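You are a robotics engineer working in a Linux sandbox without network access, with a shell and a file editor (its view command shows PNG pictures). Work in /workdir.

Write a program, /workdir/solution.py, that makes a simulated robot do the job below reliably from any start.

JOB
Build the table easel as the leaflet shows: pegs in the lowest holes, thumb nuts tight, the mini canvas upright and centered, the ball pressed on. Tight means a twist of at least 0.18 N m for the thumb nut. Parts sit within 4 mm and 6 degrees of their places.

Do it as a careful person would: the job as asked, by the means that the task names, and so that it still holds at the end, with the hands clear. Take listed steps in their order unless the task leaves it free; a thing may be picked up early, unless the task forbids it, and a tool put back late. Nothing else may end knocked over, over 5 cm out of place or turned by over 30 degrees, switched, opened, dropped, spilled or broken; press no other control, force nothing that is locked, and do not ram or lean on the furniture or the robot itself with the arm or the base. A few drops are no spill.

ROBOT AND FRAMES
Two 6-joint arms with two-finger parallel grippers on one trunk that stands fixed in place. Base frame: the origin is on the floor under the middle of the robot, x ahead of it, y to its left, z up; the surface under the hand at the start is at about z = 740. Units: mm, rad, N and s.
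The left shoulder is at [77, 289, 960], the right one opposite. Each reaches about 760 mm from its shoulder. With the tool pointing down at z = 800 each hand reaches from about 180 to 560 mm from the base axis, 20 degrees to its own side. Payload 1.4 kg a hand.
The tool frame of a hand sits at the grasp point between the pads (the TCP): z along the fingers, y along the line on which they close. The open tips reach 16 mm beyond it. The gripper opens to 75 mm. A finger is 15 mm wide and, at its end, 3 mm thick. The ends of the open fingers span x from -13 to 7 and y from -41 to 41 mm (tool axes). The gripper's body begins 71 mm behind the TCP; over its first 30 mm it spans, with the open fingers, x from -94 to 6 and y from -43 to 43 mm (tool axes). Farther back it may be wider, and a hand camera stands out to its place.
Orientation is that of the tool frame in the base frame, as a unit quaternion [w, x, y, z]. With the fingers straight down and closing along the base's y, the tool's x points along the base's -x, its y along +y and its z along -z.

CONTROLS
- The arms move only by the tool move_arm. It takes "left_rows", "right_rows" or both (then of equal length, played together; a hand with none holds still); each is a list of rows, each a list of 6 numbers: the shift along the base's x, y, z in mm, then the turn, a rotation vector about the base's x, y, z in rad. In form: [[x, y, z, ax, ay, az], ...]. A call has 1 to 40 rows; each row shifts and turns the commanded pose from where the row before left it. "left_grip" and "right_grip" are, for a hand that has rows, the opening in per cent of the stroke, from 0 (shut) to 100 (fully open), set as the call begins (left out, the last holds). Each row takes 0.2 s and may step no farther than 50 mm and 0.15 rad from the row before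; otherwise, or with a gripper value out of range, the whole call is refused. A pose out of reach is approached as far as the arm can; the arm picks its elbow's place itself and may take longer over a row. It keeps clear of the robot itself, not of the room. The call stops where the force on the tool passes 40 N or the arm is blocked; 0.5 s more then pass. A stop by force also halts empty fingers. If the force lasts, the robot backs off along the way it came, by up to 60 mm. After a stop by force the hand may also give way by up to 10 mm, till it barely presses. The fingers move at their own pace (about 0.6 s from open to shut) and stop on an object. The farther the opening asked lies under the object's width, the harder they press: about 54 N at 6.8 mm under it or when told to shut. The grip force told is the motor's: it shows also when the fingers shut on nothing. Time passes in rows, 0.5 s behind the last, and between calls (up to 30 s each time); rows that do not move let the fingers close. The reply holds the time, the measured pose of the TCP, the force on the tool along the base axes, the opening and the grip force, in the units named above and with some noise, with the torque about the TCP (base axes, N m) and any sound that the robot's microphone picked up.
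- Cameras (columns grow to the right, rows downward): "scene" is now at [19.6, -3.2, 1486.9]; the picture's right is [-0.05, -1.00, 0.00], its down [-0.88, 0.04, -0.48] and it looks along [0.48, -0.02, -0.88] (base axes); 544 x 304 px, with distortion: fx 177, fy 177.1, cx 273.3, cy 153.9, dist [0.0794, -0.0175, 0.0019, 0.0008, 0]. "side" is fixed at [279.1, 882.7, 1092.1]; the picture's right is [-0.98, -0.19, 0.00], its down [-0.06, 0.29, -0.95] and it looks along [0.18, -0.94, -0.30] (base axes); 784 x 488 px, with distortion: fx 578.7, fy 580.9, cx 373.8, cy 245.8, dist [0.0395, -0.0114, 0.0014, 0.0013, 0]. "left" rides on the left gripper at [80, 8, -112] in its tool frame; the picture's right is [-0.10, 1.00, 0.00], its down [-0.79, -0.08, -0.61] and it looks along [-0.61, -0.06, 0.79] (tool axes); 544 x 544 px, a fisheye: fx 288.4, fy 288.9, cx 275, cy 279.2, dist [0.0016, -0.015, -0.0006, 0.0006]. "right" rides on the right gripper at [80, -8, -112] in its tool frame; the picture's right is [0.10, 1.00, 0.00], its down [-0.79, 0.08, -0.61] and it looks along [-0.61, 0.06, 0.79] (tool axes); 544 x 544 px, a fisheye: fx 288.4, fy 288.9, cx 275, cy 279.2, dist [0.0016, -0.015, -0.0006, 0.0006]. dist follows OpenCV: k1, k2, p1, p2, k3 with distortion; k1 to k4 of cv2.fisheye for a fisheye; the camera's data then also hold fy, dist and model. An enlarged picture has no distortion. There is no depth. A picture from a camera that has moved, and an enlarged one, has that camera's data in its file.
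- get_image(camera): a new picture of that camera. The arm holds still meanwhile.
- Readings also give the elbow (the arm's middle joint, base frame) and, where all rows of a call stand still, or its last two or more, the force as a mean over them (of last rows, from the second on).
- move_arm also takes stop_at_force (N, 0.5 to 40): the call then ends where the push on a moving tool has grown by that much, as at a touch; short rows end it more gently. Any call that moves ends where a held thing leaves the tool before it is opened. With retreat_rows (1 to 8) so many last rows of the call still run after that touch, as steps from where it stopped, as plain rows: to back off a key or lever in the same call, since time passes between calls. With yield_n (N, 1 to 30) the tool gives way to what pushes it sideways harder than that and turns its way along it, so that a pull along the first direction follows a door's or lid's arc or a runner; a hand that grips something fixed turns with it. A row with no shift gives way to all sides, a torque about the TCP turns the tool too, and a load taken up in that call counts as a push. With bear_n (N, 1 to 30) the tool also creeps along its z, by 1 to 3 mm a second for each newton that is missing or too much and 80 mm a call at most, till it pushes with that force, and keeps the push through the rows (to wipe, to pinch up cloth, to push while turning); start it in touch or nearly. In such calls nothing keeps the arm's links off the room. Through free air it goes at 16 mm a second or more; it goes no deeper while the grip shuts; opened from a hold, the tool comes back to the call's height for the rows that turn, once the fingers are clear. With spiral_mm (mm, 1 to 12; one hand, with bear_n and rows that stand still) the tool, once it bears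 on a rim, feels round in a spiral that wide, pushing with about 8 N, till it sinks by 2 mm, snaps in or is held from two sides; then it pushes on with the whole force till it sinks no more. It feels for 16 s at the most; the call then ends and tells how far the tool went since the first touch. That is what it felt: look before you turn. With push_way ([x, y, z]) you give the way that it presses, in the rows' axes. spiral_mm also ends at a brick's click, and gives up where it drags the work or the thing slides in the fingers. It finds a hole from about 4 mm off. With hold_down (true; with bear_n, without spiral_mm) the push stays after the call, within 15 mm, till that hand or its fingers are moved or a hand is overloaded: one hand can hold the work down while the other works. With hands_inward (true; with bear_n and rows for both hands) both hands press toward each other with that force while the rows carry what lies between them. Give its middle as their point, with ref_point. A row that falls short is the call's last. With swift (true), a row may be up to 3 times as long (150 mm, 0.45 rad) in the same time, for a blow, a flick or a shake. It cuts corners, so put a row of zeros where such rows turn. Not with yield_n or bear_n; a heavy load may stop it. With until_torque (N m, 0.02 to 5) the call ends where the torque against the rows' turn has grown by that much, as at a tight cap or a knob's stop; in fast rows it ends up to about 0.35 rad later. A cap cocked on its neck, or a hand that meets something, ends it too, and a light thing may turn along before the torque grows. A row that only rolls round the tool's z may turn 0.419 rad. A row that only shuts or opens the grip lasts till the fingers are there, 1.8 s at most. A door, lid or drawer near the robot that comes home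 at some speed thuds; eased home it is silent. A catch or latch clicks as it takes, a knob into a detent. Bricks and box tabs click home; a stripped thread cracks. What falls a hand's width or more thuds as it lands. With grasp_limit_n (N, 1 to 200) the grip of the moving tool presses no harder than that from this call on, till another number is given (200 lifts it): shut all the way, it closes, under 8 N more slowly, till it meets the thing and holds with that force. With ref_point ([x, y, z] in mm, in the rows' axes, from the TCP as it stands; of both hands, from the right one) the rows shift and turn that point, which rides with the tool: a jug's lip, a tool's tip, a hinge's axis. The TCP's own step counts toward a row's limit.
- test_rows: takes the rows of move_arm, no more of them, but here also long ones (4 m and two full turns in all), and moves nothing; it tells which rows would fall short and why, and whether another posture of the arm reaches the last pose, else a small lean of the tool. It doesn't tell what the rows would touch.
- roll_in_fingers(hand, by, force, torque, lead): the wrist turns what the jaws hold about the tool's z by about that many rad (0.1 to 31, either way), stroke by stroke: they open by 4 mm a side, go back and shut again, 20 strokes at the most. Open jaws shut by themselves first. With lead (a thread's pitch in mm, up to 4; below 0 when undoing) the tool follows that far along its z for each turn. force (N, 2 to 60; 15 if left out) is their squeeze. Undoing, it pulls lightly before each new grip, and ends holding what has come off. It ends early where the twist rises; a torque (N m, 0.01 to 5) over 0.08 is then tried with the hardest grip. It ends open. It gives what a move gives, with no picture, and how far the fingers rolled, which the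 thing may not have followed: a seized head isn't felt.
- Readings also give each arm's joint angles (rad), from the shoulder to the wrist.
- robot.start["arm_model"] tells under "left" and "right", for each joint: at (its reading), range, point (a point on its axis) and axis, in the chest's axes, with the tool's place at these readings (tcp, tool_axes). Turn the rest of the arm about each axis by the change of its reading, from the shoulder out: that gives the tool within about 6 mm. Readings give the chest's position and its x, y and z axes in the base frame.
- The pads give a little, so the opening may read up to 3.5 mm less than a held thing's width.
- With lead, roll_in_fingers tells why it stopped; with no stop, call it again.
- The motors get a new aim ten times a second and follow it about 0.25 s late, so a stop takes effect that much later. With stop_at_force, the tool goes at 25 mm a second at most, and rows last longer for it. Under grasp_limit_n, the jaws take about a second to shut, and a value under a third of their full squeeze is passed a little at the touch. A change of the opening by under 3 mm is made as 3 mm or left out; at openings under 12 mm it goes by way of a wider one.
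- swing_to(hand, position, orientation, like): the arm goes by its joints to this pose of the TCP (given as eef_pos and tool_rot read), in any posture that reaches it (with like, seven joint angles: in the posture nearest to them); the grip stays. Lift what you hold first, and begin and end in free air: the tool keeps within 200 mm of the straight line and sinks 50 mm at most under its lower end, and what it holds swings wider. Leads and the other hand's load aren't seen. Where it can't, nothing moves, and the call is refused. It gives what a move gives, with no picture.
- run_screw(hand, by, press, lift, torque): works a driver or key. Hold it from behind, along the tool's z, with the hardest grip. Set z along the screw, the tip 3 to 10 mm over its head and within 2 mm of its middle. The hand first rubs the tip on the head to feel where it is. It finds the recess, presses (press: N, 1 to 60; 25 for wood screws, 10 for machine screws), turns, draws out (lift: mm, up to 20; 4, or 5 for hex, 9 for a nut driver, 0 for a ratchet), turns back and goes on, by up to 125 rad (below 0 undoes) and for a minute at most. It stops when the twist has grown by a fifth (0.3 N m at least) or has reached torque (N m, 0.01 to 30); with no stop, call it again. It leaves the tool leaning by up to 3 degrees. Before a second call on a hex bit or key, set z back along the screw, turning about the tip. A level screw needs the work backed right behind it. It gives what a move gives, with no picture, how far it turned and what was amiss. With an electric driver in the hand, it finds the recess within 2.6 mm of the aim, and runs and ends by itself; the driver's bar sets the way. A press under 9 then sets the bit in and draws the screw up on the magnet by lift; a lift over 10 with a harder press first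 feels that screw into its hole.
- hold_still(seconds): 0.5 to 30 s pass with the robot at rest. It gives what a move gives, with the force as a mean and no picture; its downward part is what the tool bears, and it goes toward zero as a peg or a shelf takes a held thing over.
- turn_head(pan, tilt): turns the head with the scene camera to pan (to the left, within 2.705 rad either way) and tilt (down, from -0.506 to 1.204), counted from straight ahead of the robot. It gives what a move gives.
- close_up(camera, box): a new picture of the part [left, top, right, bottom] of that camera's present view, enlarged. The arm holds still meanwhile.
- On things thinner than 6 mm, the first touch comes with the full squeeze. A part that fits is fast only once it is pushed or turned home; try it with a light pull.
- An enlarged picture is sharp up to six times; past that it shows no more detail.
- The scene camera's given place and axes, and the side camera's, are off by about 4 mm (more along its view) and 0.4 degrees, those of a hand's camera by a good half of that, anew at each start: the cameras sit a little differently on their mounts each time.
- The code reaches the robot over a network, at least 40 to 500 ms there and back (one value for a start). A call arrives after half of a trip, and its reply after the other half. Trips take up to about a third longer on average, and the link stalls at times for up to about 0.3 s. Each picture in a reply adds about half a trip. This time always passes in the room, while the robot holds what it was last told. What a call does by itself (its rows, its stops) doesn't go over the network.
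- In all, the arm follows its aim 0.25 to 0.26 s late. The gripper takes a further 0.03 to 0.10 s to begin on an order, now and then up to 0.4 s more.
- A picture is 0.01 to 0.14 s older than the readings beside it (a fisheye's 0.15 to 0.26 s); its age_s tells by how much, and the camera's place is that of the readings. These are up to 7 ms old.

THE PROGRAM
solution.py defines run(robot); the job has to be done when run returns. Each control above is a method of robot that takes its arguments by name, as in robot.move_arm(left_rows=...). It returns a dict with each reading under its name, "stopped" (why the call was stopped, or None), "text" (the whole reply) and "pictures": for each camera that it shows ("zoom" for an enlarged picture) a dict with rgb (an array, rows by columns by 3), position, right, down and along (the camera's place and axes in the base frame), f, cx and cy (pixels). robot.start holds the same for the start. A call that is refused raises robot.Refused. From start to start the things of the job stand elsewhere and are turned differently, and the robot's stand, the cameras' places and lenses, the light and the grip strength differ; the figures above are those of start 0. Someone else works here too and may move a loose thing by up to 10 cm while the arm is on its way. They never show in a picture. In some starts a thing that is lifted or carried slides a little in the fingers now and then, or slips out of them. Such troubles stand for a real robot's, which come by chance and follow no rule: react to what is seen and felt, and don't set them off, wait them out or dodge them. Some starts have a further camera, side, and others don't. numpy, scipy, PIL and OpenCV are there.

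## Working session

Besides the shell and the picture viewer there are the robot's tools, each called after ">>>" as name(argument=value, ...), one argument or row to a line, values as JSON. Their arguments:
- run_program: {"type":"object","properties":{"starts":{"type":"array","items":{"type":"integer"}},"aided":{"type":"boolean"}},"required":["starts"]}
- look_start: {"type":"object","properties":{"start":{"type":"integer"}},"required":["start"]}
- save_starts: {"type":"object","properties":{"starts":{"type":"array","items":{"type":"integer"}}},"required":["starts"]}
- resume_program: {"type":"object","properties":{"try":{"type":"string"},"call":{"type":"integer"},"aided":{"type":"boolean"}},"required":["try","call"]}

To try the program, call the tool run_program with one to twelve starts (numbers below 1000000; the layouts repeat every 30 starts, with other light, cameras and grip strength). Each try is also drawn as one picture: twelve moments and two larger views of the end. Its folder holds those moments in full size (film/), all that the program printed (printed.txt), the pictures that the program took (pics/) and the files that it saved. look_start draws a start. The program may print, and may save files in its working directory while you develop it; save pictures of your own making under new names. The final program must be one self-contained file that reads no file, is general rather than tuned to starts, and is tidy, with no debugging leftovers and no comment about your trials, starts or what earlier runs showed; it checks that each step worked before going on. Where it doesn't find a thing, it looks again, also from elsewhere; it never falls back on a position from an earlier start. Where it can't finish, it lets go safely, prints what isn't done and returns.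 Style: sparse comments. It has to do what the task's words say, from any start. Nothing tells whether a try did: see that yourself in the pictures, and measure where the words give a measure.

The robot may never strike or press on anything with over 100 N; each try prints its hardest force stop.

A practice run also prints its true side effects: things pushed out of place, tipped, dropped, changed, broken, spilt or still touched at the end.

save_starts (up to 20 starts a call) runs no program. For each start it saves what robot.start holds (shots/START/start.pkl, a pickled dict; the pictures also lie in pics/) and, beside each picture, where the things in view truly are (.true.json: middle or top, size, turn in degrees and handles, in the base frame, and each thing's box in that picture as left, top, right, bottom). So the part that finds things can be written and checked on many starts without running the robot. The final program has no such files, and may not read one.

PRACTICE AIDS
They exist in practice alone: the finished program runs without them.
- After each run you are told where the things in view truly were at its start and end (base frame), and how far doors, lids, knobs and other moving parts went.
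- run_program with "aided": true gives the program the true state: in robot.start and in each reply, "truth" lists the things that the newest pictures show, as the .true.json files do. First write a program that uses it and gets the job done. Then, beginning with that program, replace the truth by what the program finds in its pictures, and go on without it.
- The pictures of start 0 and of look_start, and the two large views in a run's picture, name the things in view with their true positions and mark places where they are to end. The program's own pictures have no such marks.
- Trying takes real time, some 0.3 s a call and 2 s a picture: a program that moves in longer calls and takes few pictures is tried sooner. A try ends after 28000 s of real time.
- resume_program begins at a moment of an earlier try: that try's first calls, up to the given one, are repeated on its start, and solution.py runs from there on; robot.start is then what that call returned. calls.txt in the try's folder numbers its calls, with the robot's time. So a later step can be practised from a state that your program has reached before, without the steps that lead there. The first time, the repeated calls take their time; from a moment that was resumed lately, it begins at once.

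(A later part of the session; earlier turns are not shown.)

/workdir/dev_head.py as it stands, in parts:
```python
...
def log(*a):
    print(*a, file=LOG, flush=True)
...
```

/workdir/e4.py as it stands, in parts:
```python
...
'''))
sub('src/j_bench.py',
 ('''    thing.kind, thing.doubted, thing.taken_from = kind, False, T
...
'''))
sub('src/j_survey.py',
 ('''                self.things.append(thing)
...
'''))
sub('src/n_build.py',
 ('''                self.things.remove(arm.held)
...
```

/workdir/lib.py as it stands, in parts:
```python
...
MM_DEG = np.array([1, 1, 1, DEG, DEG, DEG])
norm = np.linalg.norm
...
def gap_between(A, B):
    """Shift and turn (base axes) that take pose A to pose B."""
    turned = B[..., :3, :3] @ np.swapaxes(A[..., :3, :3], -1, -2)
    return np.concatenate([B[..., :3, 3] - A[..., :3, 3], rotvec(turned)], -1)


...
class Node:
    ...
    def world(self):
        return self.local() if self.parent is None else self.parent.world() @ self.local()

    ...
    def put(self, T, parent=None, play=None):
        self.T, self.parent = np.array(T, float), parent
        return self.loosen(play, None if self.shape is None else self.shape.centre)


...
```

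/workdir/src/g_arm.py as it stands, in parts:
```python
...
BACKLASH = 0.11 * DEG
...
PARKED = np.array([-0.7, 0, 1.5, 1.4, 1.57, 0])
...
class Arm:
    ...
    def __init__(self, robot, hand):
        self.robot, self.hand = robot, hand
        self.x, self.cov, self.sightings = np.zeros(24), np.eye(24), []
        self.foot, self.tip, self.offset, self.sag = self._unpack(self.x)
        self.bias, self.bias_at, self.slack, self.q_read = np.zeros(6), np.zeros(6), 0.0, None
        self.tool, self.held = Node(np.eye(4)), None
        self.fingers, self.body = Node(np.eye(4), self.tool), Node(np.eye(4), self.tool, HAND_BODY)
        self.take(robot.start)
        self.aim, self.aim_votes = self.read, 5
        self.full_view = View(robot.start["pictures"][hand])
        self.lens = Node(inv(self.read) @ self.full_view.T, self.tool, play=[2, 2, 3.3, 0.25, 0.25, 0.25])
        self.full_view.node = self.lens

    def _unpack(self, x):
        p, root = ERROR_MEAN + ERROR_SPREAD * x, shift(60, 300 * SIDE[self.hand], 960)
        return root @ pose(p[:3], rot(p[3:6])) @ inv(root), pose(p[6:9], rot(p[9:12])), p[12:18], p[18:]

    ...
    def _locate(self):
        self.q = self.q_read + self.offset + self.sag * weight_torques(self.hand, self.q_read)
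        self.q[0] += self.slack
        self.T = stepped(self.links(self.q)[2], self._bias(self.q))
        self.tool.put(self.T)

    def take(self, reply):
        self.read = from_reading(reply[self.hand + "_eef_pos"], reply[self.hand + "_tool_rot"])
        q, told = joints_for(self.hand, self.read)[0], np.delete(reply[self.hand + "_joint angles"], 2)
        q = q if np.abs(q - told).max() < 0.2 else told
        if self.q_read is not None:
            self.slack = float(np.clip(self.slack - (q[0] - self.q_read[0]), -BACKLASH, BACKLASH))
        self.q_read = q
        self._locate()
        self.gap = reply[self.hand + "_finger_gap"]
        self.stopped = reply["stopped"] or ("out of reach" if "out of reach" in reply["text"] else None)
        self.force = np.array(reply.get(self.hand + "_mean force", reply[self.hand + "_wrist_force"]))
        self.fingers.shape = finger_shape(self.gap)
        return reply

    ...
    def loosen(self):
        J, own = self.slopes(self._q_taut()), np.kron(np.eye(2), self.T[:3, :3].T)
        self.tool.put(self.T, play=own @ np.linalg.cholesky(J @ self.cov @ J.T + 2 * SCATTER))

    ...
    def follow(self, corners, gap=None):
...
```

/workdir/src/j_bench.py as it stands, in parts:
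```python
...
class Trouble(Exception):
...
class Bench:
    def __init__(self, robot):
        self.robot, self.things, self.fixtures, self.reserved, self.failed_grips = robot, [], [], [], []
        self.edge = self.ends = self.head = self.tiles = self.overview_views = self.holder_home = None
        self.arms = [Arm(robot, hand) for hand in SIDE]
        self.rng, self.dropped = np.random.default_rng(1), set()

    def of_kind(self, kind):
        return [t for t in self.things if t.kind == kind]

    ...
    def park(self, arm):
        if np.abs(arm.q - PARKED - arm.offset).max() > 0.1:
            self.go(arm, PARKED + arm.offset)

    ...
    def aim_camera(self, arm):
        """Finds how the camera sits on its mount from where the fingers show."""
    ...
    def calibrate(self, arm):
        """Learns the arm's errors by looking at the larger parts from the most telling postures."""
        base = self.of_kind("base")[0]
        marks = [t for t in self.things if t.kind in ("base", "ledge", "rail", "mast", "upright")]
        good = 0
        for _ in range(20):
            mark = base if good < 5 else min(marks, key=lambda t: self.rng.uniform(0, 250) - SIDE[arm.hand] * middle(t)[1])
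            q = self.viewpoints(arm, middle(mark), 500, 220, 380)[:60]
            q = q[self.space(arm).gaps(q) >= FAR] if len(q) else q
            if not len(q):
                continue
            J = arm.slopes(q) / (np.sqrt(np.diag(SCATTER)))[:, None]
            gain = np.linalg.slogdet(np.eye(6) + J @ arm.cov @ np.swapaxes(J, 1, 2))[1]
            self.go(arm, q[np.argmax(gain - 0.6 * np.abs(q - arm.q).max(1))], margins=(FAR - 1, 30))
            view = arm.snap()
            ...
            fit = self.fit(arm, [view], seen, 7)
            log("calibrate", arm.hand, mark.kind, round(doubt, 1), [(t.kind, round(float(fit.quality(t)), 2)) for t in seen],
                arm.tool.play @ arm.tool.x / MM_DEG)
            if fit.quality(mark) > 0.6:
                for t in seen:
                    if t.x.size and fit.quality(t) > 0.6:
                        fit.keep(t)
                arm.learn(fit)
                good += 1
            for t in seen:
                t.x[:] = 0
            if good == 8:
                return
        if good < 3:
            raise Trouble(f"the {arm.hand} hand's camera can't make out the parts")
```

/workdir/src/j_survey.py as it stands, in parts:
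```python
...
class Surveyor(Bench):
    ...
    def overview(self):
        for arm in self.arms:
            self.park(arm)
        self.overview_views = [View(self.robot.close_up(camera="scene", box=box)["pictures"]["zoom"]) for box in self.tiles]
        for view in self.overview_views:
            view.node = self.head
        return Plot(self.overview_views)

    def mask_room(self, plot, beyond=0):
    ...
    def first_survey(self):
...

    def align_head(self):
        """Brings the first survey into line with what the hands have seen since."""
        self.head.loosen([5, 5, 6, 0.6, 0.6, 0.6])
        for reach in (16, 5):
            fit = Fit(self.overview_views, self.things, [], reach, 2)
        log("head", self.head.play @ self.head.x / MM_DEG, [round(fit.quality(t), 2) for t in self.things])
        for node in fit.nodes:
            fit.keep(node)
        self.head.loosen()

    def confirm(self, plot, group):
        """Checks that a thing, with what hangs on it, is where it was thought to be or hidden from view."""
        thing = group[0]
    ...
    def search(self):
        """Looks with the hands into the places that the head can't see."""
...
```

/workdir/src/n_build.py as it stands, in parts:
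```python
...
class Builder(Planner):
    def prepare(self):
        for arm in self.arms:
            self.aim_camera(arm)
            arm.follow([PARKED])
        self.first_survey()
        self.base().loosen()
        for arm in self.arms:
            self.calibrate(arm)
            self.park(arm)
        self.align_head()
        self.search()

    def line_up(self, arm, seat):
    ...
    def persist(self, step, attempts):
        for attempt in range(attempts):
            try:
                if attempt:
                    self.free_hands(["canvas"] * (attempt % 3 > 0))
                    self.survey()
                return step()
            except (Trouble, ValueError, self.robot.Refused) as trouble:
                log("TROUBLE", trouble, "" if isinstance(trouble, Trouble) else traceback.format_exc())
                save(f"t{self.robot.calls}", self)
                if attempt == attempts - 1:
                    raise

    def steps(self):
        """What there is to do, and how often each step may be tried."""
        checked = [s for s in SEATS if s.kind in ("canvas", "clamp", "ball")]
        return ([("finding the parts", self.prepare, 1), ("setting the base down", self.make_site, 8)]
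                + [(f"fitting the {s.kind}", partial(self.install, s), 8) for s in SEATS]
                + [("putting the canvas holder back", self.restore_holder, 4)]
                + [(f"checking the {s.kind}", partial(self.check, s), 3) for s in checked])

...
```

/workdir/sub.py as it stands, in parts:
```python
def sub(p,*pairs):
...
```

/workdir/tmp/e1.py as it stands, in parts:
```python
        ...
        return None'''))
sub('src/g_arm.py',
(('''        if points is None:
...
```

```bash
cd /workdir; cat src/l_mate.py src/l_nut.py
```

```text
# ---------------------------------------------------------------- putting parts together

RIVALS = (0, 3, 6, 9, 12)
SMALL = ("peg", "nut", "clamp", "ball")


class Fitter(Handler):
    def __init__(self, robot):
        super().__init__(robot)
        self.seated, self.fastened, self.steady = {}, set(), set()
        self.eye = self.site = self.at_seat = None

    def beam(self):
        return self.base().world() @ BEAM

    def guide(self, seat):
        """The beam's frame as the parts that carry this seat hand it on."""
        def via(kind, side=0):
            host = next(s for s in self.seated if s.kind == kind and s.side == side)
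            return self.seated[host].world() @ inv(host.poses[0])

        beam = self.beam()
        if seat.kind == "peg":
            return via("upright", seat.side)
        if seat.kind == "nut":
            T = via("upright", seat.side)
            to_hole = apply(inv(T) @ via("rail"), seat.lead) - seat.lead
            return T @ shift(*to_hole - np.clip(to_hole, -0.6, 0.6) * (1, 1, 0))
        if seat.kind in ("ledge", "rail"):
            z = seat.lead[2] + seat.mouths[0]
            a, b = (apply(via("upright", i), (x, 0, z)) for i, x in enumerate((-SOCKET_X, SOCKET_X)))
            up, splay = unit((a + b) / 2 - beam[:3, 3]), norm(b - a) / 2 - SOCKET_X
            return frame((a + b) / 2 - z * up, up, np.cross(up, b - a)) @ shift(np.sign(seat.lead[0]) * splay)
        if seat.kind == "mast":
            return frame(beam[:3, 3], apply(via("rail"), (0, 0, 135)) - beam[:3, 3], beam[:3, 1])
        if seat.kind == "canvas":
            return moved(beam, apply(via("ledge"), seat.lead) - apply(beam, seat.lead))
        return beam if seat.kind == "upright" else via("mast")

    def way_out(self, seat):
        return self.guide(seat)[:3, :3] @ seat.out

    def tool_at(self, arm, seat, P, height, aside=np.zeros(3)):
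        return self.guide(seat) @ moved(P, seat.out * height + aside) @ inv(arm.held.local())

    def offset(self, thing, seat, P):
        """How far the part's leading point is from its seat, and the part's turn, in the beam's axes."""
        now = inv(self.guide(seat)) @ thing.world() @ inv(P)
        return np.r_[apply(now, seat.lead) - seat.lead, rotvec(now[:3, :3])]

    def height(self, seat):
        return self.offset(self.seated[seat], seat, seat.poses[0])[:3] @ seat.out

    def settle(self, seat, height=None):
        """Hangs a seated part on the base with the play of its joint; a given height is only a guess."""
        thing, base, P = self.seated[seat], self.base(), seat.poses[0]
        play, seen = np.array(seat.play, float), inv(base.world()) @ thing.world()
        if height is not None:
            play[2] = 3
        thing.put(inv(base.world()) @ self.guide(seat) @ moved(P, seat.out * (height or 0)), base)
        thing.loosen(play, apply(inv(P), seat.lead)).start_at(seen)
        thing.x[2] *= height is None

    def find_vantage(self, eye, space, spot, line_of_sight, groups, screens, limbs, span):
        """Brings a hand's camera to where it sees each group of parts around a spot, across a line of sight."""
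        q = self.viewpoints(eye, spot, 4000, 190, 330, 0.5)
        if not len(q):
            return False
        C = eye.links(q)[2] @ eye.lens.T
        rays = spot - C[:, :3, 3]
        far = norm(rays, axis=1)
        merit = norm(np.cross(rays, line_of_sight), axis=1) / far - far / 600 - 0.05 * np.abs(q - eye.q).max(1)
        order = np.argsort(-merit)[:400]
        order = order[space.gaps(q[order]) > 28][:60]
        marks = [np.vstack([apply(T, CLOUDS[kind]) for kind, T in group]) for group in groups]
        marks = [m[np.argsort(np.maximum(norm(m - spot, axis=1), 2 * span * self.rng.uniform(size=len(m))))[:50]]
                 for m in marks]
        for i in order:
            own_fingers = Node(C[i] @ inv(eye.lens.T), shape=eye.fingers.shape)
            shares = [seen_share(C[i], m, screens + [own_fingers], limbs) for m in marks]
            merit[i] += 4 * min(0.4, *shares) + sum(shares) / 2
        for i in sorted(order, key=lambda i: -merit[i])[:4]:
            corners = self.space(eye).route(q[i], 22, 150)
            if corners:
                eye.follow(corners)
                log("eye", len(q), len(order), round(merit[i], 2), round(far[i]), rays[i] / far[i], line_of_sight)
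                return True
        return False

    def easel(self):
        return [self.base(), *self.seated.values()]

    def post_eye(self, arm, seat, P, height):
        """Lets the other hand's camera watch the joint from aside."""
        eye, thing = self.other(arm), arm.held
        spot = apply(self.guide(seat), seat.lead + seat.out * height)
        tools = np.array([self.tool_at(arm, seat, P, h) for h in np.linspace(0, seat.travel + 20, 4)])
        at_work = self.tool_at(arm, seat, P, height + 4)
        stand_ins = [Node(T @ thing.local(), shape=thing.shape) for T in (*tools, at_work)]
        others = [t for t in self.things if t is not thing]
        space = Space(eye, arm, others + stand_ins + self.fixtures, eye.gap, other_q=arm.joints(tools)[0])
        groups = [[(thing.kind, stand_ins[-1].T)], [(t.kind, t.world()) for t in self.easel()]]
        screens = others + stand_ins[-1:] + [Node(at_work, shape=s) for s in (arm.fingers.shape, HAND_BODY)]
        limbs = limb_balls(arm, *arm.links(arm.joints(at_work[None])[0])[:2])[0]
        line_of_sight = unit(spot - (at_work @ arm.lens.T)[:3, 3])
        found = self.find_vantage(eye, space, spot, line_of_sight, groups, screens, limbs, seat.span)
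        self.eye = eye if found else None

    def dismiss_eye(self):
        if self.eye:
            self.park(self.eye)
        self.eye = None

    def watch(self, arm, seat, thing, height, reach, rivals=(), support=0.45):
        """Measures the part against the easel with the hands' cameras; rivals are other heights that it may be at."""
        def refit(guess):
            self.settle(seat, guess)
            return self.fit(arm, views, targets, 3, 2)

        spot, arms = apply(self.guide(seat), seat.lead + seat.out * height), [a for a in (arm, self.eye) if a]
        wanted = np.vstack([spot + max(62, seat.span + 5) * OCTAHEDRON, middle(thing) + max(20, seat.span) * OCTAHEDRON])
        details = [spot + x * self.beam()[:3, 0] + 45 * OCTAHEDRON for x in seat.details]
        views, base = [a.snap(points) for a in arms for points in (wanted, *details)], self.base()
        before = [(t, t.local()) for t in (thing, *self.easel())]
        base.put(base.local(), play=lying_play(base.local(), reach / 3, reach / 6))
        for s, t in self.seated.items():
            if s in self.steady:
                t.loosen()
            else:
                self.settle(s, self.height(s) if t is thing else None)
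        if thing is arm.held:
            self.hold(arm, thing.local(), reach / 6, reach / 2 if seat.kind == "canvas" and self.eye else 0)
        targets = list(dict.fromkeys([thing, *self.easel()]))
        fit = self.fit(arm, views, targets, reach)
        if rivals:
            guesses = [self.height(seat)] + [h for h in rivals if abs(h - self.height(seat)) > 2]
            likeness = [refit(h).likeness(thing) + 0.04 * (h == guesses[0]) for h in guesses]
            log("   rivals", np.array(guesses), np.array(likeness))
            fit = refit(guesses[np.argmax(likeness)])
        good = fit.quality(thing) > 0.4 and max(fit.quality(t) for t in targets if t is not thing) > 0.5
        good = good and fit.support(thing) > support
        log("   watch", seat.kind, round(fit.support(thing), 2), [(t.kind, round(float(fit.quality(t)), 2)) for t in targets], [a.tool.play @ a.tool.x / MM_DEG for a in arms])
        show(fit, views)
        if good:
            for t in targets:
                if t.x.size:
                    fit.keep(t)
            for a in arms:
                a.learn(fit, False)
            return fit.quality(thing)
        for node in fit.nodes:
            node.x[:] = 0
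        for t, T in before:
            t.put(T, t.parent)
        return 0.0

    def sight(self, arm, seat, P, height, reach=5.0, aside=0):
        """How far the held part is beside its way in, and how far out from its seat."""
        if not holds(arm):
            raise Trouble(f"the {seat.kind} has slipped")
        watch = partial(self.watch, arm, seat, arm.held, height)
        if not (watch(reach) or watch(3 * reach, support=0)):
            raise Trouble(f"the {seat.kind} can't be made out at the easel")
        d = self.offset(arm.held, seat, P)
        log(" sight", d / MM_DEG, "at", height, arm.force)
        out = d[:3] @ seat.out
        swing = SOCKET_X * abs(d[5]) if seat.kind == "ledge" else 0
        return norm(d[:3] - out * seat.out - aside) + swing, out

    def stir(self, arm, seat, P, height, aside, radius):
        """Circles the hand while it presses the part toward that height."""
        u, v = np.eye(3)[seat.out == 0]
        arm.trace([self.tool_at(arm, seat, P, height, aside + radius * math.sin(a / 4) * (math.cos(a) * u + math.sin(a) * v))
                   for a in np.linspace(0, 4 * math.pi, 23)], trust=0)

    def stages(self, arm, seat, P):
        """The leading points that go in one after the other; the rail comes tilted and meets one stud at a time."""
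        def tilted(x, angle):
            end = copy.copy(seat)
            end.lead, end.side, end.details = seat.lead + x * EX, int(x > 0), (0,)
            return end, shift(*end.lead) @ turn(EY, angle) @ shift(*-end.lead) @ P

        if seat.kind != "rail":
            return [(seat, P)]
        ways = [[tilted(x, k * 5 * DEG) for x in (k * SOCKET_X, -k * SOCKET_X)] for k in (-1, 1)]
        return max(ways, key=lambda way: arm.joints(self.tool_at(arm, *way[0], seat.travel))[1])

    def size_up(self, arm, seat, P):
        """Holds the rail aside, so that the camera above it sees the studs; they stay so till they are touched."""
        runs = np.array([[self.tool_at(arm, seat, P, seat.travel + 17, y * s * EY) for s in (0, 0.5, 1)] for y in (-55, 55)])
        q, room = arm.joints(runs)
        clear = np.minimum(200 * room, self.space(arm).gaps(q.reshape(-1, 6)).reshape(room.shape))[:, 1:].min(1)
        log("SIZE UP", clear)
        if clear.max() > 6:
            arm.slide(runs[clear.argmax(), 2])
            self.sight(arm, seat, P, seat.mouths[0])
            self.steady = set(self.seated)
            arm.slide(runs[0, 0])

    def enter(self, arm, seat, P, mouth, aside):
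        """Lines the leading point up just before a mouth, moves on, and tells whether it went in."""
        arm.slide(self.tool_at(arm, seat, P, mouth + 4.5, aside), 5, 1, trust=0.6, stop_at_force=22)
        for height in (3, 2.2, 1.5):
            if self.sight(arm, seat, P, mouth, 5, aside)[0] < seat.capture * (1.2 - height / 5):
                break
            arm.slide(self.tool_at(arm, seat, P, mouth + height, aside), 5, 1, trust=0.6)
        self.steady.discard(SEATS[seat.side])
        arm.slide(self.tool_at(arm, seat, P, mouth - 4, aside), 3, 1, trust=0.5, pushing=self.way_out(seat))
        if self.sight(arm, seat, P, mouth, 7)[1] < mouth - 2:
            return True
        log("STIR")
        self.stir(arm, seat, P, mouth - 5, aside, seat.capture + 1.5)
        return self.sight(arm, seat, P, mouth, 7)[1] < mouth - 2

    def thread(self, arm, seat, P, mouth):
        """Gets the held part's leading end into a mouth; the run-up takes the slack out of the joints."""
        stages = self.stages(arm, seat, P)
        for attempt in range(5):
            aside = rot(seat.out * 2.1 * attempt) @ EX * 0.9 * seat.capture * (attempt > 1)
            if seat.kind == "rail":
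                self.size_up(arm, seat, P)
            for height in (12, 8):
                arm.slide(self.tool_at(arm, *stages[0], mouth + height, aside), 5, 1, trust=0.6, stop_at_force=22)
                if arm.stopped and self.sight(arm, *stages[0], mouth, 7)[1] > mouth + height + 10:
                    raise Trouble(f"the {seat.kind} sticks on its way")
            entered = all(self.enter(arm, *stage, mouth, aside) for stage in stages)
            self.steady.clear()
            if entered:
                return
            log("MISS")
            if self.offset(arm.held, seat, P)[:3] @ seat.out > mouth + 8:
                break
            arm.slide(self.tool_at(arm, *stages[0], mouth + 17), 5, 0, trust=0)
        raise Trouble(f"the {seat.kind} doesn't go in")

    def send_home(self, arm, seat, P):
        """Pushes the part in by short steps that keep the hand on its line, and stirs it where it jams."""
        way, d = self.way_out(seat), self.offset(arm.held, seat, P)[:3]
        out = d @ seat.out
        aside = (d - out * seat.out) * (seat.play[0] < 0.5)
        for height in np.linspace(out, -1.5, int(np.clip(out / 5, 0, 5)) + 2)[1:]:
            arm.slide(self.tool_at(arm, seat, P, height, aside), 4, 1, trust=0.6, pushing=way, stop_at_force=22)
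            if arm.stopped:
                break
        for beyond in (3, 5, 7):
            if self.sight(arm, seat, P, seat.tell, 7)[1] > HIGHEST[seat.kind] - 0.4:
                log("JAM")
                self.stir(arm, seat, P, -beyond, aside, beyond / 2 + 0.5)
            elif seat.kind == "canvas" and abs(self.offset(arm.held, seat, P)[0]) > 1.2:
                arm.slide(self.tool_at(arm, seat, P, 0), 3, trust=0.6, pushing=way)
            else:
                return

    def find_seated(self, arm, seat, rivals=()):
        thing = self.seated[seat]
        watch = partial(self.watch, arm, seat, thing, seat.tell, rivals=rivals)
        if not (watch(6) or watch(16, support=0)):
            thing.doubted = True
            raise Trouble(f"the {thing.kind} isn't to be seen in its place")
        log(" seated", self.offset(thing, seat, seat.poses[0]) / MM_DEG)

    def inspect(self, seat):
        """Looks at a seated part from aside, with whichever hand gets a good view."""
        thing, spot = self.seated[seat], apply(self.guide(seat), seat.lead + seat.tell * seat.out)
        groups = [[(thing.kind, thing.world())], [(t.kind, t.world()) for t in self.easel() if t is not thing]]
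        for arm in sorted(self.arms, key=lambda a: norm(a.T[:3, 3] - spot)):
            self.park(self.other(arm))
            if self.find_vantage(arm, self.space(arm), spot, self.way_out(seat), groups, self.things, np.zeros((0, 3)),
                                 seat.span):
                if max(self.watch(arm, seat, thing, seat.tell, reach, RIVALS) for reach in (12, 5)) > 0.6:
                    log(" inspected", seat.kind, self.offset(thing, seat, seat.poses[0]) / MM_DEG)
                    return True
        return False

    def release(self, arm, seat, P):
        thing = arm.held
        self.let_go(arm, self.base())
        thing.put(thing.local() @ inv(P) @ seat.poses[0], self.base())
        self.seated[seat] = thing

    def grip_table(self, seat, thing, rough):
        """The part's grips, and for each arm what they cost at the seat, with the pose to seat it in."""
        coming, shut, width, dislike = grips_for(thing, rough)
        first, which = distinct(np.c_[shut.reshape(-1, 16), width])
        for arm in self.arms:
            cost, goals = self.seat_costs(arm, seat, thing, shut[first], width[first], self.beam())
            yield arm, coming, shut, width, cost[which] + dislike, goals[which]

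    def racked(self, thing):
        return thing.kind == "canvas" and norm(thing.world()[:3, 3] - self.of_kind("holder")[0].world()[:3, 3]) < 30

    def direct_plan(self, seat, thing):
        plans = []
        for arm, coming, shut, width, cost, goals in self.grip_table(seat, thing, self.racked(thing)):
            cost = self.pick_costs(arm, thing, coming, opening(coming, shut, width), cost)
            i = cost.argmin()
            plans.append(Plan(cost[i], arm, coming[i], shut[i], width[i], goals[i]))
        return min(plans, key=lambda p: p.cost)

    def staged_plan(self, seat, thing, rest=None, short=np.eye(4)):
        """Moves the part to a spot from which it can be seated, as it lies or to just short of another rest."""
        spots, crowding = self.spots(thing, rest)
        onward = np.full(len(spots), NEVER)
        lying = thing if rest is None else new_thing(thing.kind, rest)
        for arm, coming, shut, width, cost, _ in self.grip_table(seat, lying, False):
            g = np.argsort(cost)[:30]
            total = cost[g] + self.reach_cost(arm, self.approach(spots[:, None] @ coming[g]))
            s = np.argsort(total.min(1))[:120]
            best = g[total[s].argmin(1)]
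            bodies = [t for t in self.things if t is not thing] + self.fixtures
            room = self.room_cost(arm, self.approach(spots[s] @ coming[best]), np.minimum(75, width[best] + 15), bodies)
            onward[s] = np.minimum(onward[s], total[s].min(1) + room)
        good = np.argsort(onward + crowding)[:60]
        return self.transfer_plan(thing, spots[good] @ short, (onward + crowding)[good])

    def tumble_plans(self, seat, thing):
        """Plans that lay a fallen part on another side; the hand can't turn quite so far, so it tips the last bit."""
        T = thing.world()
        for axis in np.unique([y for _, y, _, _ in GRIPS[thing.kind] if abs(T[2, :3] @ y) < 0.14], axis=0):
            for k in (-1, 1):
                rest, landing = (on_table(thing.kind, T @ turn(axis, k * a * DEG)) for a in (90, 77.5))
                if apply(rest, thing.shape.centre)[2] < TABLE + 32:
                    yield self.staged_plan(seat, thing, rest, inv(rest) @ landing)

    def loose(self, kind):
        return [t for t in self.of_kind(kind) if t.parent is None]

    def fetch(self, seat):
        """Takes a part for the seat in a grip that can seat it, laying it elsewhere first if need be."""
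        for moves in range(4):
            loose = self.loose(seat.kind)
            if not loose:
                raise Trouble(f"the {seat.kind} can't be found")
            for thing in loose:
                if thing.fallen and thing.kind in SMALL:
                    self.examine(thing)
            plan, thing = min(((self.direct_plan(seat, t), t) for t in loose), key=lambda p: p[0].cost)
            log("DIRECT", seat.kind, plan.arm.hand, round(plan.cost, 2), plan.shut[:3].round(2).tolist())
            if plan.cost > 4 + 3 * moves and not self.racked(thing):
                staged = [(p, t) for t in loose for p in [self.staged_plan(seat, t)] if p]
                tumbling = not staged and plan.cost >= NEVER and seat.kind in SMALL
                if tumbling:
                    staged = [(p, t) for t in loose for p in self.tumble_plans(seat, t) if p]
                first, part = min(staged, key=lambda p: p[0].cost, default=(None, None))
                log("STAGED", tumbling, first and (first.arm.hand, round(first.cost, 2), first.goal[:3, 3]))
                if first and first.cost + 2 + 3 * moves < plan.cost:
                    self.pick(part, first)
                    self.put_down(first.arm, first.goal)
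                    if tumbling:
                        self.mistrust(part)
                    continue
            if plan.cost < NEVER:
                self.pick(thing, plan)
                return plan.arm
            if self.racked(thing):
                break
            self.clear_away(thing)
        raise Trouble(f"no grip gets the {seat.kind} to its place")


def seen_share(C, points, bodies, limbs):
    """The share of the points that a camera at C has in plain view."""
    own = apply(inv(C), points)
    depth = norm(own, axis=1)
    rays, balls = own / depth[:, None], apply(inv(C), limbs)
    along = np.clip(rays @ balls.T, 0, depth[:, None])
    hidden = (norm(rays[:, None] * along[..., None] - balls, axis=-1) < LIMB_RADII[:len(limbs)]).any(1)
    return ((first_hit(bodies, C, rays)[0] > depth - 2) & ~hidden & (rays[:, 2] > 0.65)).mean()


# ---------------------------------------------------------------- the thumb nuts and the ball

NOTCH = 7.5 * DEG
KNOB_PITCHES = np.arange(-6, 7) * NOTCH
KNOB_GRIPS = np.array([frame((0, 0, 13), rot(EY * a) @ -EZ, EY) @ shift(z=-PAD) for a in KNOB_PITCHES])
KNOB_GAP, TWIST = 37.0, 0.28


class Fastener(Fitter):
    def knob_frame(self, seat):
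        return pose(self.seated[seat].world()[:3, 3], self.beam()[:3, :3])

    def stroke_plan(self, seat, wanted):
        """The arm, the grip and the angle of the longest stroke round a knob's axis, up to the notches wanted."""
        grips = np.array([turn(EZ, -a * NOTCH) for a in range(48)]) @ KNOB_GRIPS[:, None]
        T = self.knob_frame(seat) @ grips
        runs = np.stack([T, T @ shift(z=-30)], 2)
        bodies = [t for t in self.things if t is not self.seated[seat]] + self.fixtures
        plans = []
        for arm in self.arms:
            q, room = arm.joints(runs)
            ok = (room > (0.12, 0.05)).all(-1) & (np.abs(q - np.roll(q, 1, 1)).max((2, 3)) < 0.35)
            ok[ok] = self.room_cost(arm, runs[ok], np.full(ok.sum(), KNOB_GAP + 3), bodies) < 3
            notches = np.cumprod([np.roll(ok, -k, 1) for k in range(wanted + 1)], 0).sum(0) - 1
            merit = notches - 2 * np.abs(KNOB_PITCHES + 2 * NOTCH)[:, None] + np.clip(room[..., 0], 0, 0.5)
            best = np.unravel_index(merit.argmax(), merit.shape)
            plans.append((merit[best], arm, grips[best], notches[best] * NOTCH))
        return max(plans, key=lambda p: p[0])[1:]

    def straddle(self, seat, wanted):
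        """Sets open fingers round a knob that has been put on."""
        arm, grip, span = self.stroke_plan(seat, wanted)
        log("STROKE", arm.hand, span / DEG)
        if span < min(2, wanted - 1) * NOTCH:
            raise Trouble(f"no hand can work the {seat.kind}")
        self.park(self.other(arm))
        self.go(arm, arm.joints(self.knob_frame(seat) @ grip @ shift(z=-30))[0], KNOB_GAP + 3)
        for back in (12, 0):
            self.find_seated(arm, seat)
            arm.slide(self.knob_frame(seat) @ grip @ shift(z=-back), 6, trust=0.4)
        return arm, grip, span

    def wind(self, arm, seat, grip, angle, pace=NOTCH, **options):
        """Swings the hand round the stud to that angle from the start of its stroke."""
        W = self.knob_frame(seat) @ shift(z=-1)
        now = 1.5 - wrap(yaw_of(inv(W) @ arm.T @ inv(grip)) + 1.5)
        angles = np.linspace(now, angle, int(abs(angle - now) / pace) + 2)[1:]
        return arm.trace([W @ turn(EZ, -a) @ grip for a in angles], 1, 3, **options)

    def tighten(self, seat):
        """Runs the nut down in long strokes, then makes it tight in a slow one that stops at the twist."""
        arm, grip, span = self.straddle(seat, 21)
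        turned, unseen, snug = 0.0, 0.0, False
        while turned < 60:
            angle, pace, stop = (min(span, 26 * DEG), 1.5 * DEG, TWIST) if snug else (span, NOTCH, TWIST / 2)
            reply = self.wind(arm, seat, grip, angle, pace, gap=0, trust=0, until_torque=stop)
            twist = np.dot(reply[arm.hand + "_wrist_torque"], self.beam()[:3, 2])
            met, gripped = "torque" in (arm.stopped or ""), 21 < arm.gap < 28
            log("  stroke", snug, met, round(twist, 2), arm.gap, arm.force)
            if not gripped or arm.stopped and not met:
                self.seated[seat].doubted = True
                raise Trouble("the fingers lost the nut")
            tight, snug = snug and (met or twist > TWIST + 0.04), met or twist > 0.2
            self.wind(arm, seat, grip, 0, gap=KNOB_GAP, trust=0.3)
            turned, unseen = turned + angle, unseen + angle
            if unseen > 7 or snug:
                unseen = 0.0
                self.find_seated(arm, seat, RIVALS[:3] if tight else ())
                if tight and self.height(seat) < 2.2:
                    self.fastened.add(seat)
                    return self.withdraw(arm)
        raise Trouble("the nut doesn't get tight")

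    def press(self, seat):
        """Pushes the ball till it snaps on, keeping the hand on the mast's line as the arm bends."""
        arm = self.straddle(seat, 1)[0]
        for most in (18, 26, 33):
            arm.set_gap(0)
            T, way, depth, snapped = arm.T, self.way_out(seat), 0, False
            while 21 < arm.gap < 28 and depth < 50 and not (snapped or arm.stopped or arm.force @ way > most):
                depth += 2
                snapped = "snap" in arm.trace([moved(T, -way * depth)], trust=0.8, pushing=way)["text"]
                log("  press", depth, arm.force, snapped)
            if not arm.stopped:
                arm.trace(line(moved(T, -way * depth), moved(T, -way), 5), trust=0)
            if snapped:
                lean = apply(self.guide(seat), seat.lead) - apply(self.beam(), seat.lead)
                log("  LEAN", self.beam()[:3, :3].T @ lean)
                arm.slide(moved(T, -way - lean + (lean @ way) * way), 2, trust=0)
            arm.set_gap(KNOB_GAP)
            if snapped:
                self.fastened.add(seat)
                return self.withdraw(arm)
            self.find_seated(arm, seat)
            arm.slide(T, 3, trust=1)
        self.seated[seat].doubted = True
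        raise Trouble("the ball doesn't snap on")
```

```bash
cd /workdir; cat sub.py; cat > /tmp/p1.py <<'EOF'
from sub import sub
sub('src/g_arm.py',
 ('''        self.x, self.cov, self.sightings = np.zeros(24), np.eye(24), []
        self.foot, self.tip, self.offset, self.sag = self._unpack(self.x)
        self.bias, self.bias_at, self.slack, self.q_read = np.zeros(6), np.zeros(6), 0.0, None
''', '''        self.slack, self.q_read = 0.0, np.delete(robot.start[hand + "_joint angles"], 2)
'''),
 ('''        self.take(robot.start)
''', '''        self.forget()
        self.take(robot.start)
'''),
 ('''    def _unpack(self, x):
''', '''    def forget(self):
        self.x, self.cov, self.sightings = np.zeros(24), np.eye(24), []
        self.foot, self.tip, self.offset, self.sag = self._unpack(self.x)
        self.bias, self.bias_at = np.zeros(6), np.zeros(6)
        self._locate()

    def _unpack(self, x):
'''),
 ('''        if self.q_read is not None:
            self.slack = float(np.clip(self.slack - (q[0] - self.q_read[0]), -BACKLASH, BACKLASH))
''', '''        self.slack = float(np.clip(self.slack - (q[0] - self.q_read[0]), -BACKLASH, BACKLASH))
'''))
sub('src/j_bench.py',
 ('''        base = self.of_kind("base")[0]
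        marks =''', '''        marks ='''),
 ('''        good = 0
        for _ in range(20):
            mark = base if good < 5 else''', '''        good = bad = 0
        for _ in range(20):
            mark = self.base() if good < 5 else'''),
 ('''                good += 1
            for t in seen:
                t.x[:] = 0
            if good == 8:
                return
        if good < 3:
            raise Trouble(f"the {arm.hand} hand's camera can't make out the parts")
''', '''                good += 1
            else:
                bad += 1
            for t in seen:
                t.x[:] = 0
            if good == 8 or bad == 3:
                break
        if good < 3 + bad:
            raise Trouble(f"the {arm.hand} hand's camera doesn't find the parts where the head saw them")
        self.park(arm)
'''))
sub('src/j_survey.py',
 ('''    def align_head(self):
        """Brings the first survey into line with what the hands have seen since."""
        self.head.loosen([5, 5, 6, 0.6, 0.6, 0.6])
''', '''    def align_head(self):
        """Brings the head into line with what the hands have seen, provided that the base has stayed put."""
        base, T, plot = self.base(), self.base().world(), self.overview()
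        self.mask_room(plot)
        there, d = self.confirm(plot, [base]), gap_between(T, base.world())
        log("base stayed", there, d / MM_DEG)
        if not there or norm(d[:2]) + 100 * abs(d[5]) > 4:
            raise Trouble("the base has been moved")
        base.put(T)
        self.head.loosen([5, 5, 6, 0.6, 0.6, 0.6])
'''),
 ('''        self.head.loosen()

    def confirm''', '''        self.head.loosen()
        self.aligned = True

    def confirm'''))
sub('src/j_bench.py',
 ('''        self.rng, self.dropped = np.random.default_rng(1), set()
''', '''        self.rng, self.dropped, self.aligned = np.random.default_rng(1), set(), False
'''))
sub('src/n_build.py',
 ('''    def prepare(self):
        for arm in self.arms:
            self.aim_camera(arm)
            arm.follow([PARKED])
        self.first_survey()
        self.base().loosen()
        for arm in self.arms:
            self.calibrate(arm)
            self.park(arm)
        self.align_head()
        self.search()
''', '''    def get_ready(self):
        for arm in self.arms:
            self.aim_camera(arm)
            arm.follow([PARKED])

    def get_bearings(self):
        for arm in self.arms:
            arm.forget()
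            self.park(arm)
        self.first_survey()
        self.base().loosen()
        for arm in self.arms:
            self.calibrate(arm)
        self.align_head()
'''),
 ('''                if attempt:
                    self.free_hands''', '''                if attempt and self.aligned:
                    self.free_hands'''),
 ('''        return ([("finding the parts", self.prepare, 1), ("setting the base down", self.make_site, 8)]
''', '''        return ([("getting ready", self.get_ready, 1), ("taking bearings", self.get_bearings, 6),
                 ("finding the parts", self.survey, 2), ("setting the base down", self.make_site, 8)]
'''))
EOF
python /tmp/p1.py; cat src/h_plan.py | head -60; cat src/i_grips.py | tail -60
```

```text
def sub(p,*pairs):
    s=open(p).read()
    for a,b in pairs:
        if isinstance(a,tuple):
            assert s.count(a[0])==1,(p,a[0],s.count(a[0]))
            i=s.index(a[0]); j=s.index(a[1],i+1) if a[1] else len(s)
            s=s[:i]+b+s[j:]
        else:
            assert s.count(a)==1,(p,a,s.count(a))
            s=s.replace(a,b)
    open(p,'w').write(s)


# ---------------------------------------------------------------- room to move

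FAR = 45.0
PLATFORM = Node(np.eye(4), shape=Shape(BLACK).box((-100, 170), (-440, 440), (790, 860))
                .box((-80, 40), (-50, 50), (860, 1600)).done())
LIMB_RADII = np.r_[np.full(6, 55.0), np.linspace(52, 42, 7), 38, 38]
BULK_POINTS = np.array([(-44, 0, -130), (-44, 0, -70), (-10, 0, -15), (88, 0, -117), (35, 0, -122)], float)
BULK_RADII = np.array([45.0, 72, 52, 26, 22])


def limb_balls(arm, P, A):
    upper, fore = np.linspace(0, 1, 7)[:6, None], np.linspace(0, 1, 7)[:, None]
    return np.concatenate([P[:, 1:2] * (1 - upper) + P[:, 2:3] * upper, P[:, 2:3] * (1 - fore) + P[:, 3:4] * fore,
                           P[:, 4:5], P[:, 4:5] + 60 * SIDE[arm.hand] * A[:, 4:5]], 1)


def ball_gaps(a, ra, b, rb):
    return (norm(a[:, :, None] - b[:, None], axis=-1) - ra[:, None] - rb).min((1, 2))


def cloud_gaps(points, radii, T, bodies):
    """The least distance between the bodies and a cloud of balls carried along the poses T."""
    best, middle = np.full(len(T), FAR), (points.min(0) + points.max(0)) / 2
    size, centres = (norm(points - middle, axis=1) + radii).max(), apply(T, [middle])[:, 0]
    for body in bodies:
        back, shape = inv(body.world()), body.shape
        c = apply(back, centres)
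        near = np.flatnonzero(norm(np.maximum(0, np.maximum(shape.low - c, c - shape.high)), axis=1) < size + FAR)
        for k in batches(len(near), 100000 // len(points)):
            own = apply(back @ T[near[k]], points)
            boxed = np.maximum(shape.low - own, own - shape.high)
            boxed = np.maximum(np.maximum(boxed[..., 0], boxed[..., 1]), boxed[..., 2]) - radii
            i, j = np.nonzero(boxed < FAR)
            if i.size:
                exact = np.maximum(shape.distance(own[i, j]) - radii[j], boxed[i, j])
                np.minimum.at(best, near[k[i]], exact)
    return best


def table_gaps(points, radii, T):
    return (T[:, 2, :3] @ points.T - radii).min(1) + T[:, 2, 3] - TABLE


def hand_gaps(T, gap, bodies, tip_grace=0.0):
    points = HAND_POINTS + np.outer(HAND_SLIDE * gap, EY)
    best = cloud_gaps(points, HAND_RADII, T, bodies)
    return np.minimum(best, table_gaps(points, HAND_RADII - tip_grace * (points[:, 2] > -12), T))


def part_gaps(kind, T, bodies, table=True):
    points = CLOUDS[kind]
    best = cloud_gaps(points, np.zeros(len(points)), T, bodies)
    return np.minimum(best, table_gaps(points, 0, T)) if table else best


class Space:
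    """What one arm has to keep clear of, as it is now or with the given opening and load."""

    tips = [(x, y, PAD) for x in (-6, 6) for y in (-1, 1)] * np.c_[np.ones(len(width)), width / 2 + 6,
                                                                   np.ones(len(width))][:, None]
    lowest = apply(T @ coming, tips)[..., 2].min(1) - TABLE
    back = np.maximum(0, 2 - lowest) / np.maximum(-(T @ coming)[:, 2, 2], 0.1)
    for G in (coming, shut):
        G[:, :3, 3] -= G[:, :3, 2] * (PAD + back[:, None])
    ok = (back < 9) & clears_table(T @ coming)
    return coming[ok], shut[ok], width[ok], (dislike + back / 4)[ok]


# How far beside its mouth a part still goes in, and how far it may stand out once it is home.
CAPTURE = dict(upright=1.7, peg=1.3, ledge=2, rail=1.1, nut=1, mast=2.5, canvas=1.6, clamp=2, ball=1.2)
HIGHEST = dict(upright=1.6, peg=1.9, ledge=2, rail=1.6, nut=2.5, mast=2, canvas=2.2, clamp=2.5, ball=2.5)


class Seat:
    """A part's place on the easel: its equivalent poses in the beam's axes, and the straight way in.

    mouths are the distances from the seat at which its leading point (beam axes, when seated) enters something;
    play is how loosely it sits, about that point; tell is how far from there a camera best sees whether it is home.
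    """

    def __init__(self, kind, T, turns, lead, mouths, play, travel=None, out=EZ, side=0):
        self.kind, self.lead, self.mouths, self.play = kind, np.array(lead, float), mouths, play
        self.travel, self.out, self.side, self.capture = travel or mouths[0], out, side, CAPTURE[kind]
        self.span, self.tell = 110 if kind in ("ledge", "rail", "canvas") else 0, 230 if kind == "mast" else 10
        self.details = (-SOCKET_X, SOCKET_X) if kind == "rail" else ()
        self.poses = np.array([T @ turn(EZ, 2 * math.pi * i / turns) for i in range(turns)])
        stops = np.linspace(0, self.travel + 8, max(4, int(self.travel / 22) + 1))
        self.ways = np.stack([moved(self.poses, out * s) for s in stops], 1)

    def runs(self, shut, width):
        """The different runs of the tool (beam axes) for these grips, a grip of each, and the run by grip and pose."""
        grip, way = np.indices((len(shut), len(self.poses))).reshape(2, -1)
        first, which = distinct(np.c_[(self.poses[way] @ shut[grip]).reshape(-1, 16), width[grip]])
        return self.ways[way[first]] @ shut[grip[first], None], grip[first], which.reshape(len(shut), -1)


def easel_seats():
    hole, shoulder, stud, dowel = (z - SOCKET_DEPTH for z in (42, 148.4, 176, 256))
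    ledge, rail_top, foot = hole + 7, shoulder + 16, -SOCKET_DEPTH
    sides = list(enumerate((-SOCKET_X, SOCKET_X)))
    return ([Seat("upright", shift(x, 0, foot), 2, (x, 0, foot), [SOCKET_DEPTH], (0.15, 0.15, 0.4, 0.7, 0.7, 1), side=i)
             for i, x in sides]
            + [Seat("peg", shift(x, -21.2, hole) @ turn(EX, -math.pi / 2), 36, (x, 16.8, hole), [24.8],
                    (0.3, 0.3, 1.5, 1.5, 1.5, 0), out=-EY, side=i) for i, x in sides]
            + [Seat("ledge", shift(0, -LEDGE_HOLES, ledge), 1, (0, 0, ledge), [shoulder - ledge],
                    (0.7, 0.7, 0.7, 2.5, 0.4, 0.5), stud - ledge),
               Seat("rail", shift(0, 0, shoulder), 2, (0, 0, shoulder), [stud - shoulder], (1.2, 1.5, 0.4, 1, 0.3, 0.7))]
            + [Seat("nut", shift(x, 0, rail_top), 24, (x, 0, rail_top), [stud - rail_top], (1, 1.5, 1.5, 1, 1, 0), side=i)
               for i, x in sides]
            + [Seat("mast", shift(0, 0, foot), 2, (0, 0, foot), [z - foot for z in (rail_top, ledge + 20, 0)],
                    (0.2, 0.2, 0.5, 0.6, 0.5, 0.8)),
               Seat("canvas", shift(0, -25.7, ledge + 12), 1, (0, -25.7, ledge + 12), [8], (2, 1.5, 0.6, 2, 0.3, 0.7)),
               Seat("clamp", shift(0, -CLAMP_HOLE, ledge + 155), 1, (0, 0, ledge + 162), [dowel - 8.5 - ledge - 162, 7],
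                    (1.5, 2, 1.5, 2, 1, 2), dowel - ledge - 155),
               Seat("ball", shift(0, 0, dowel - 8.5), 24, (0, 0, dowel - 8.5), [8.5], (1.5, 2, 1.5, 0, 0, 0))])


SEATS = easel_seats()
```

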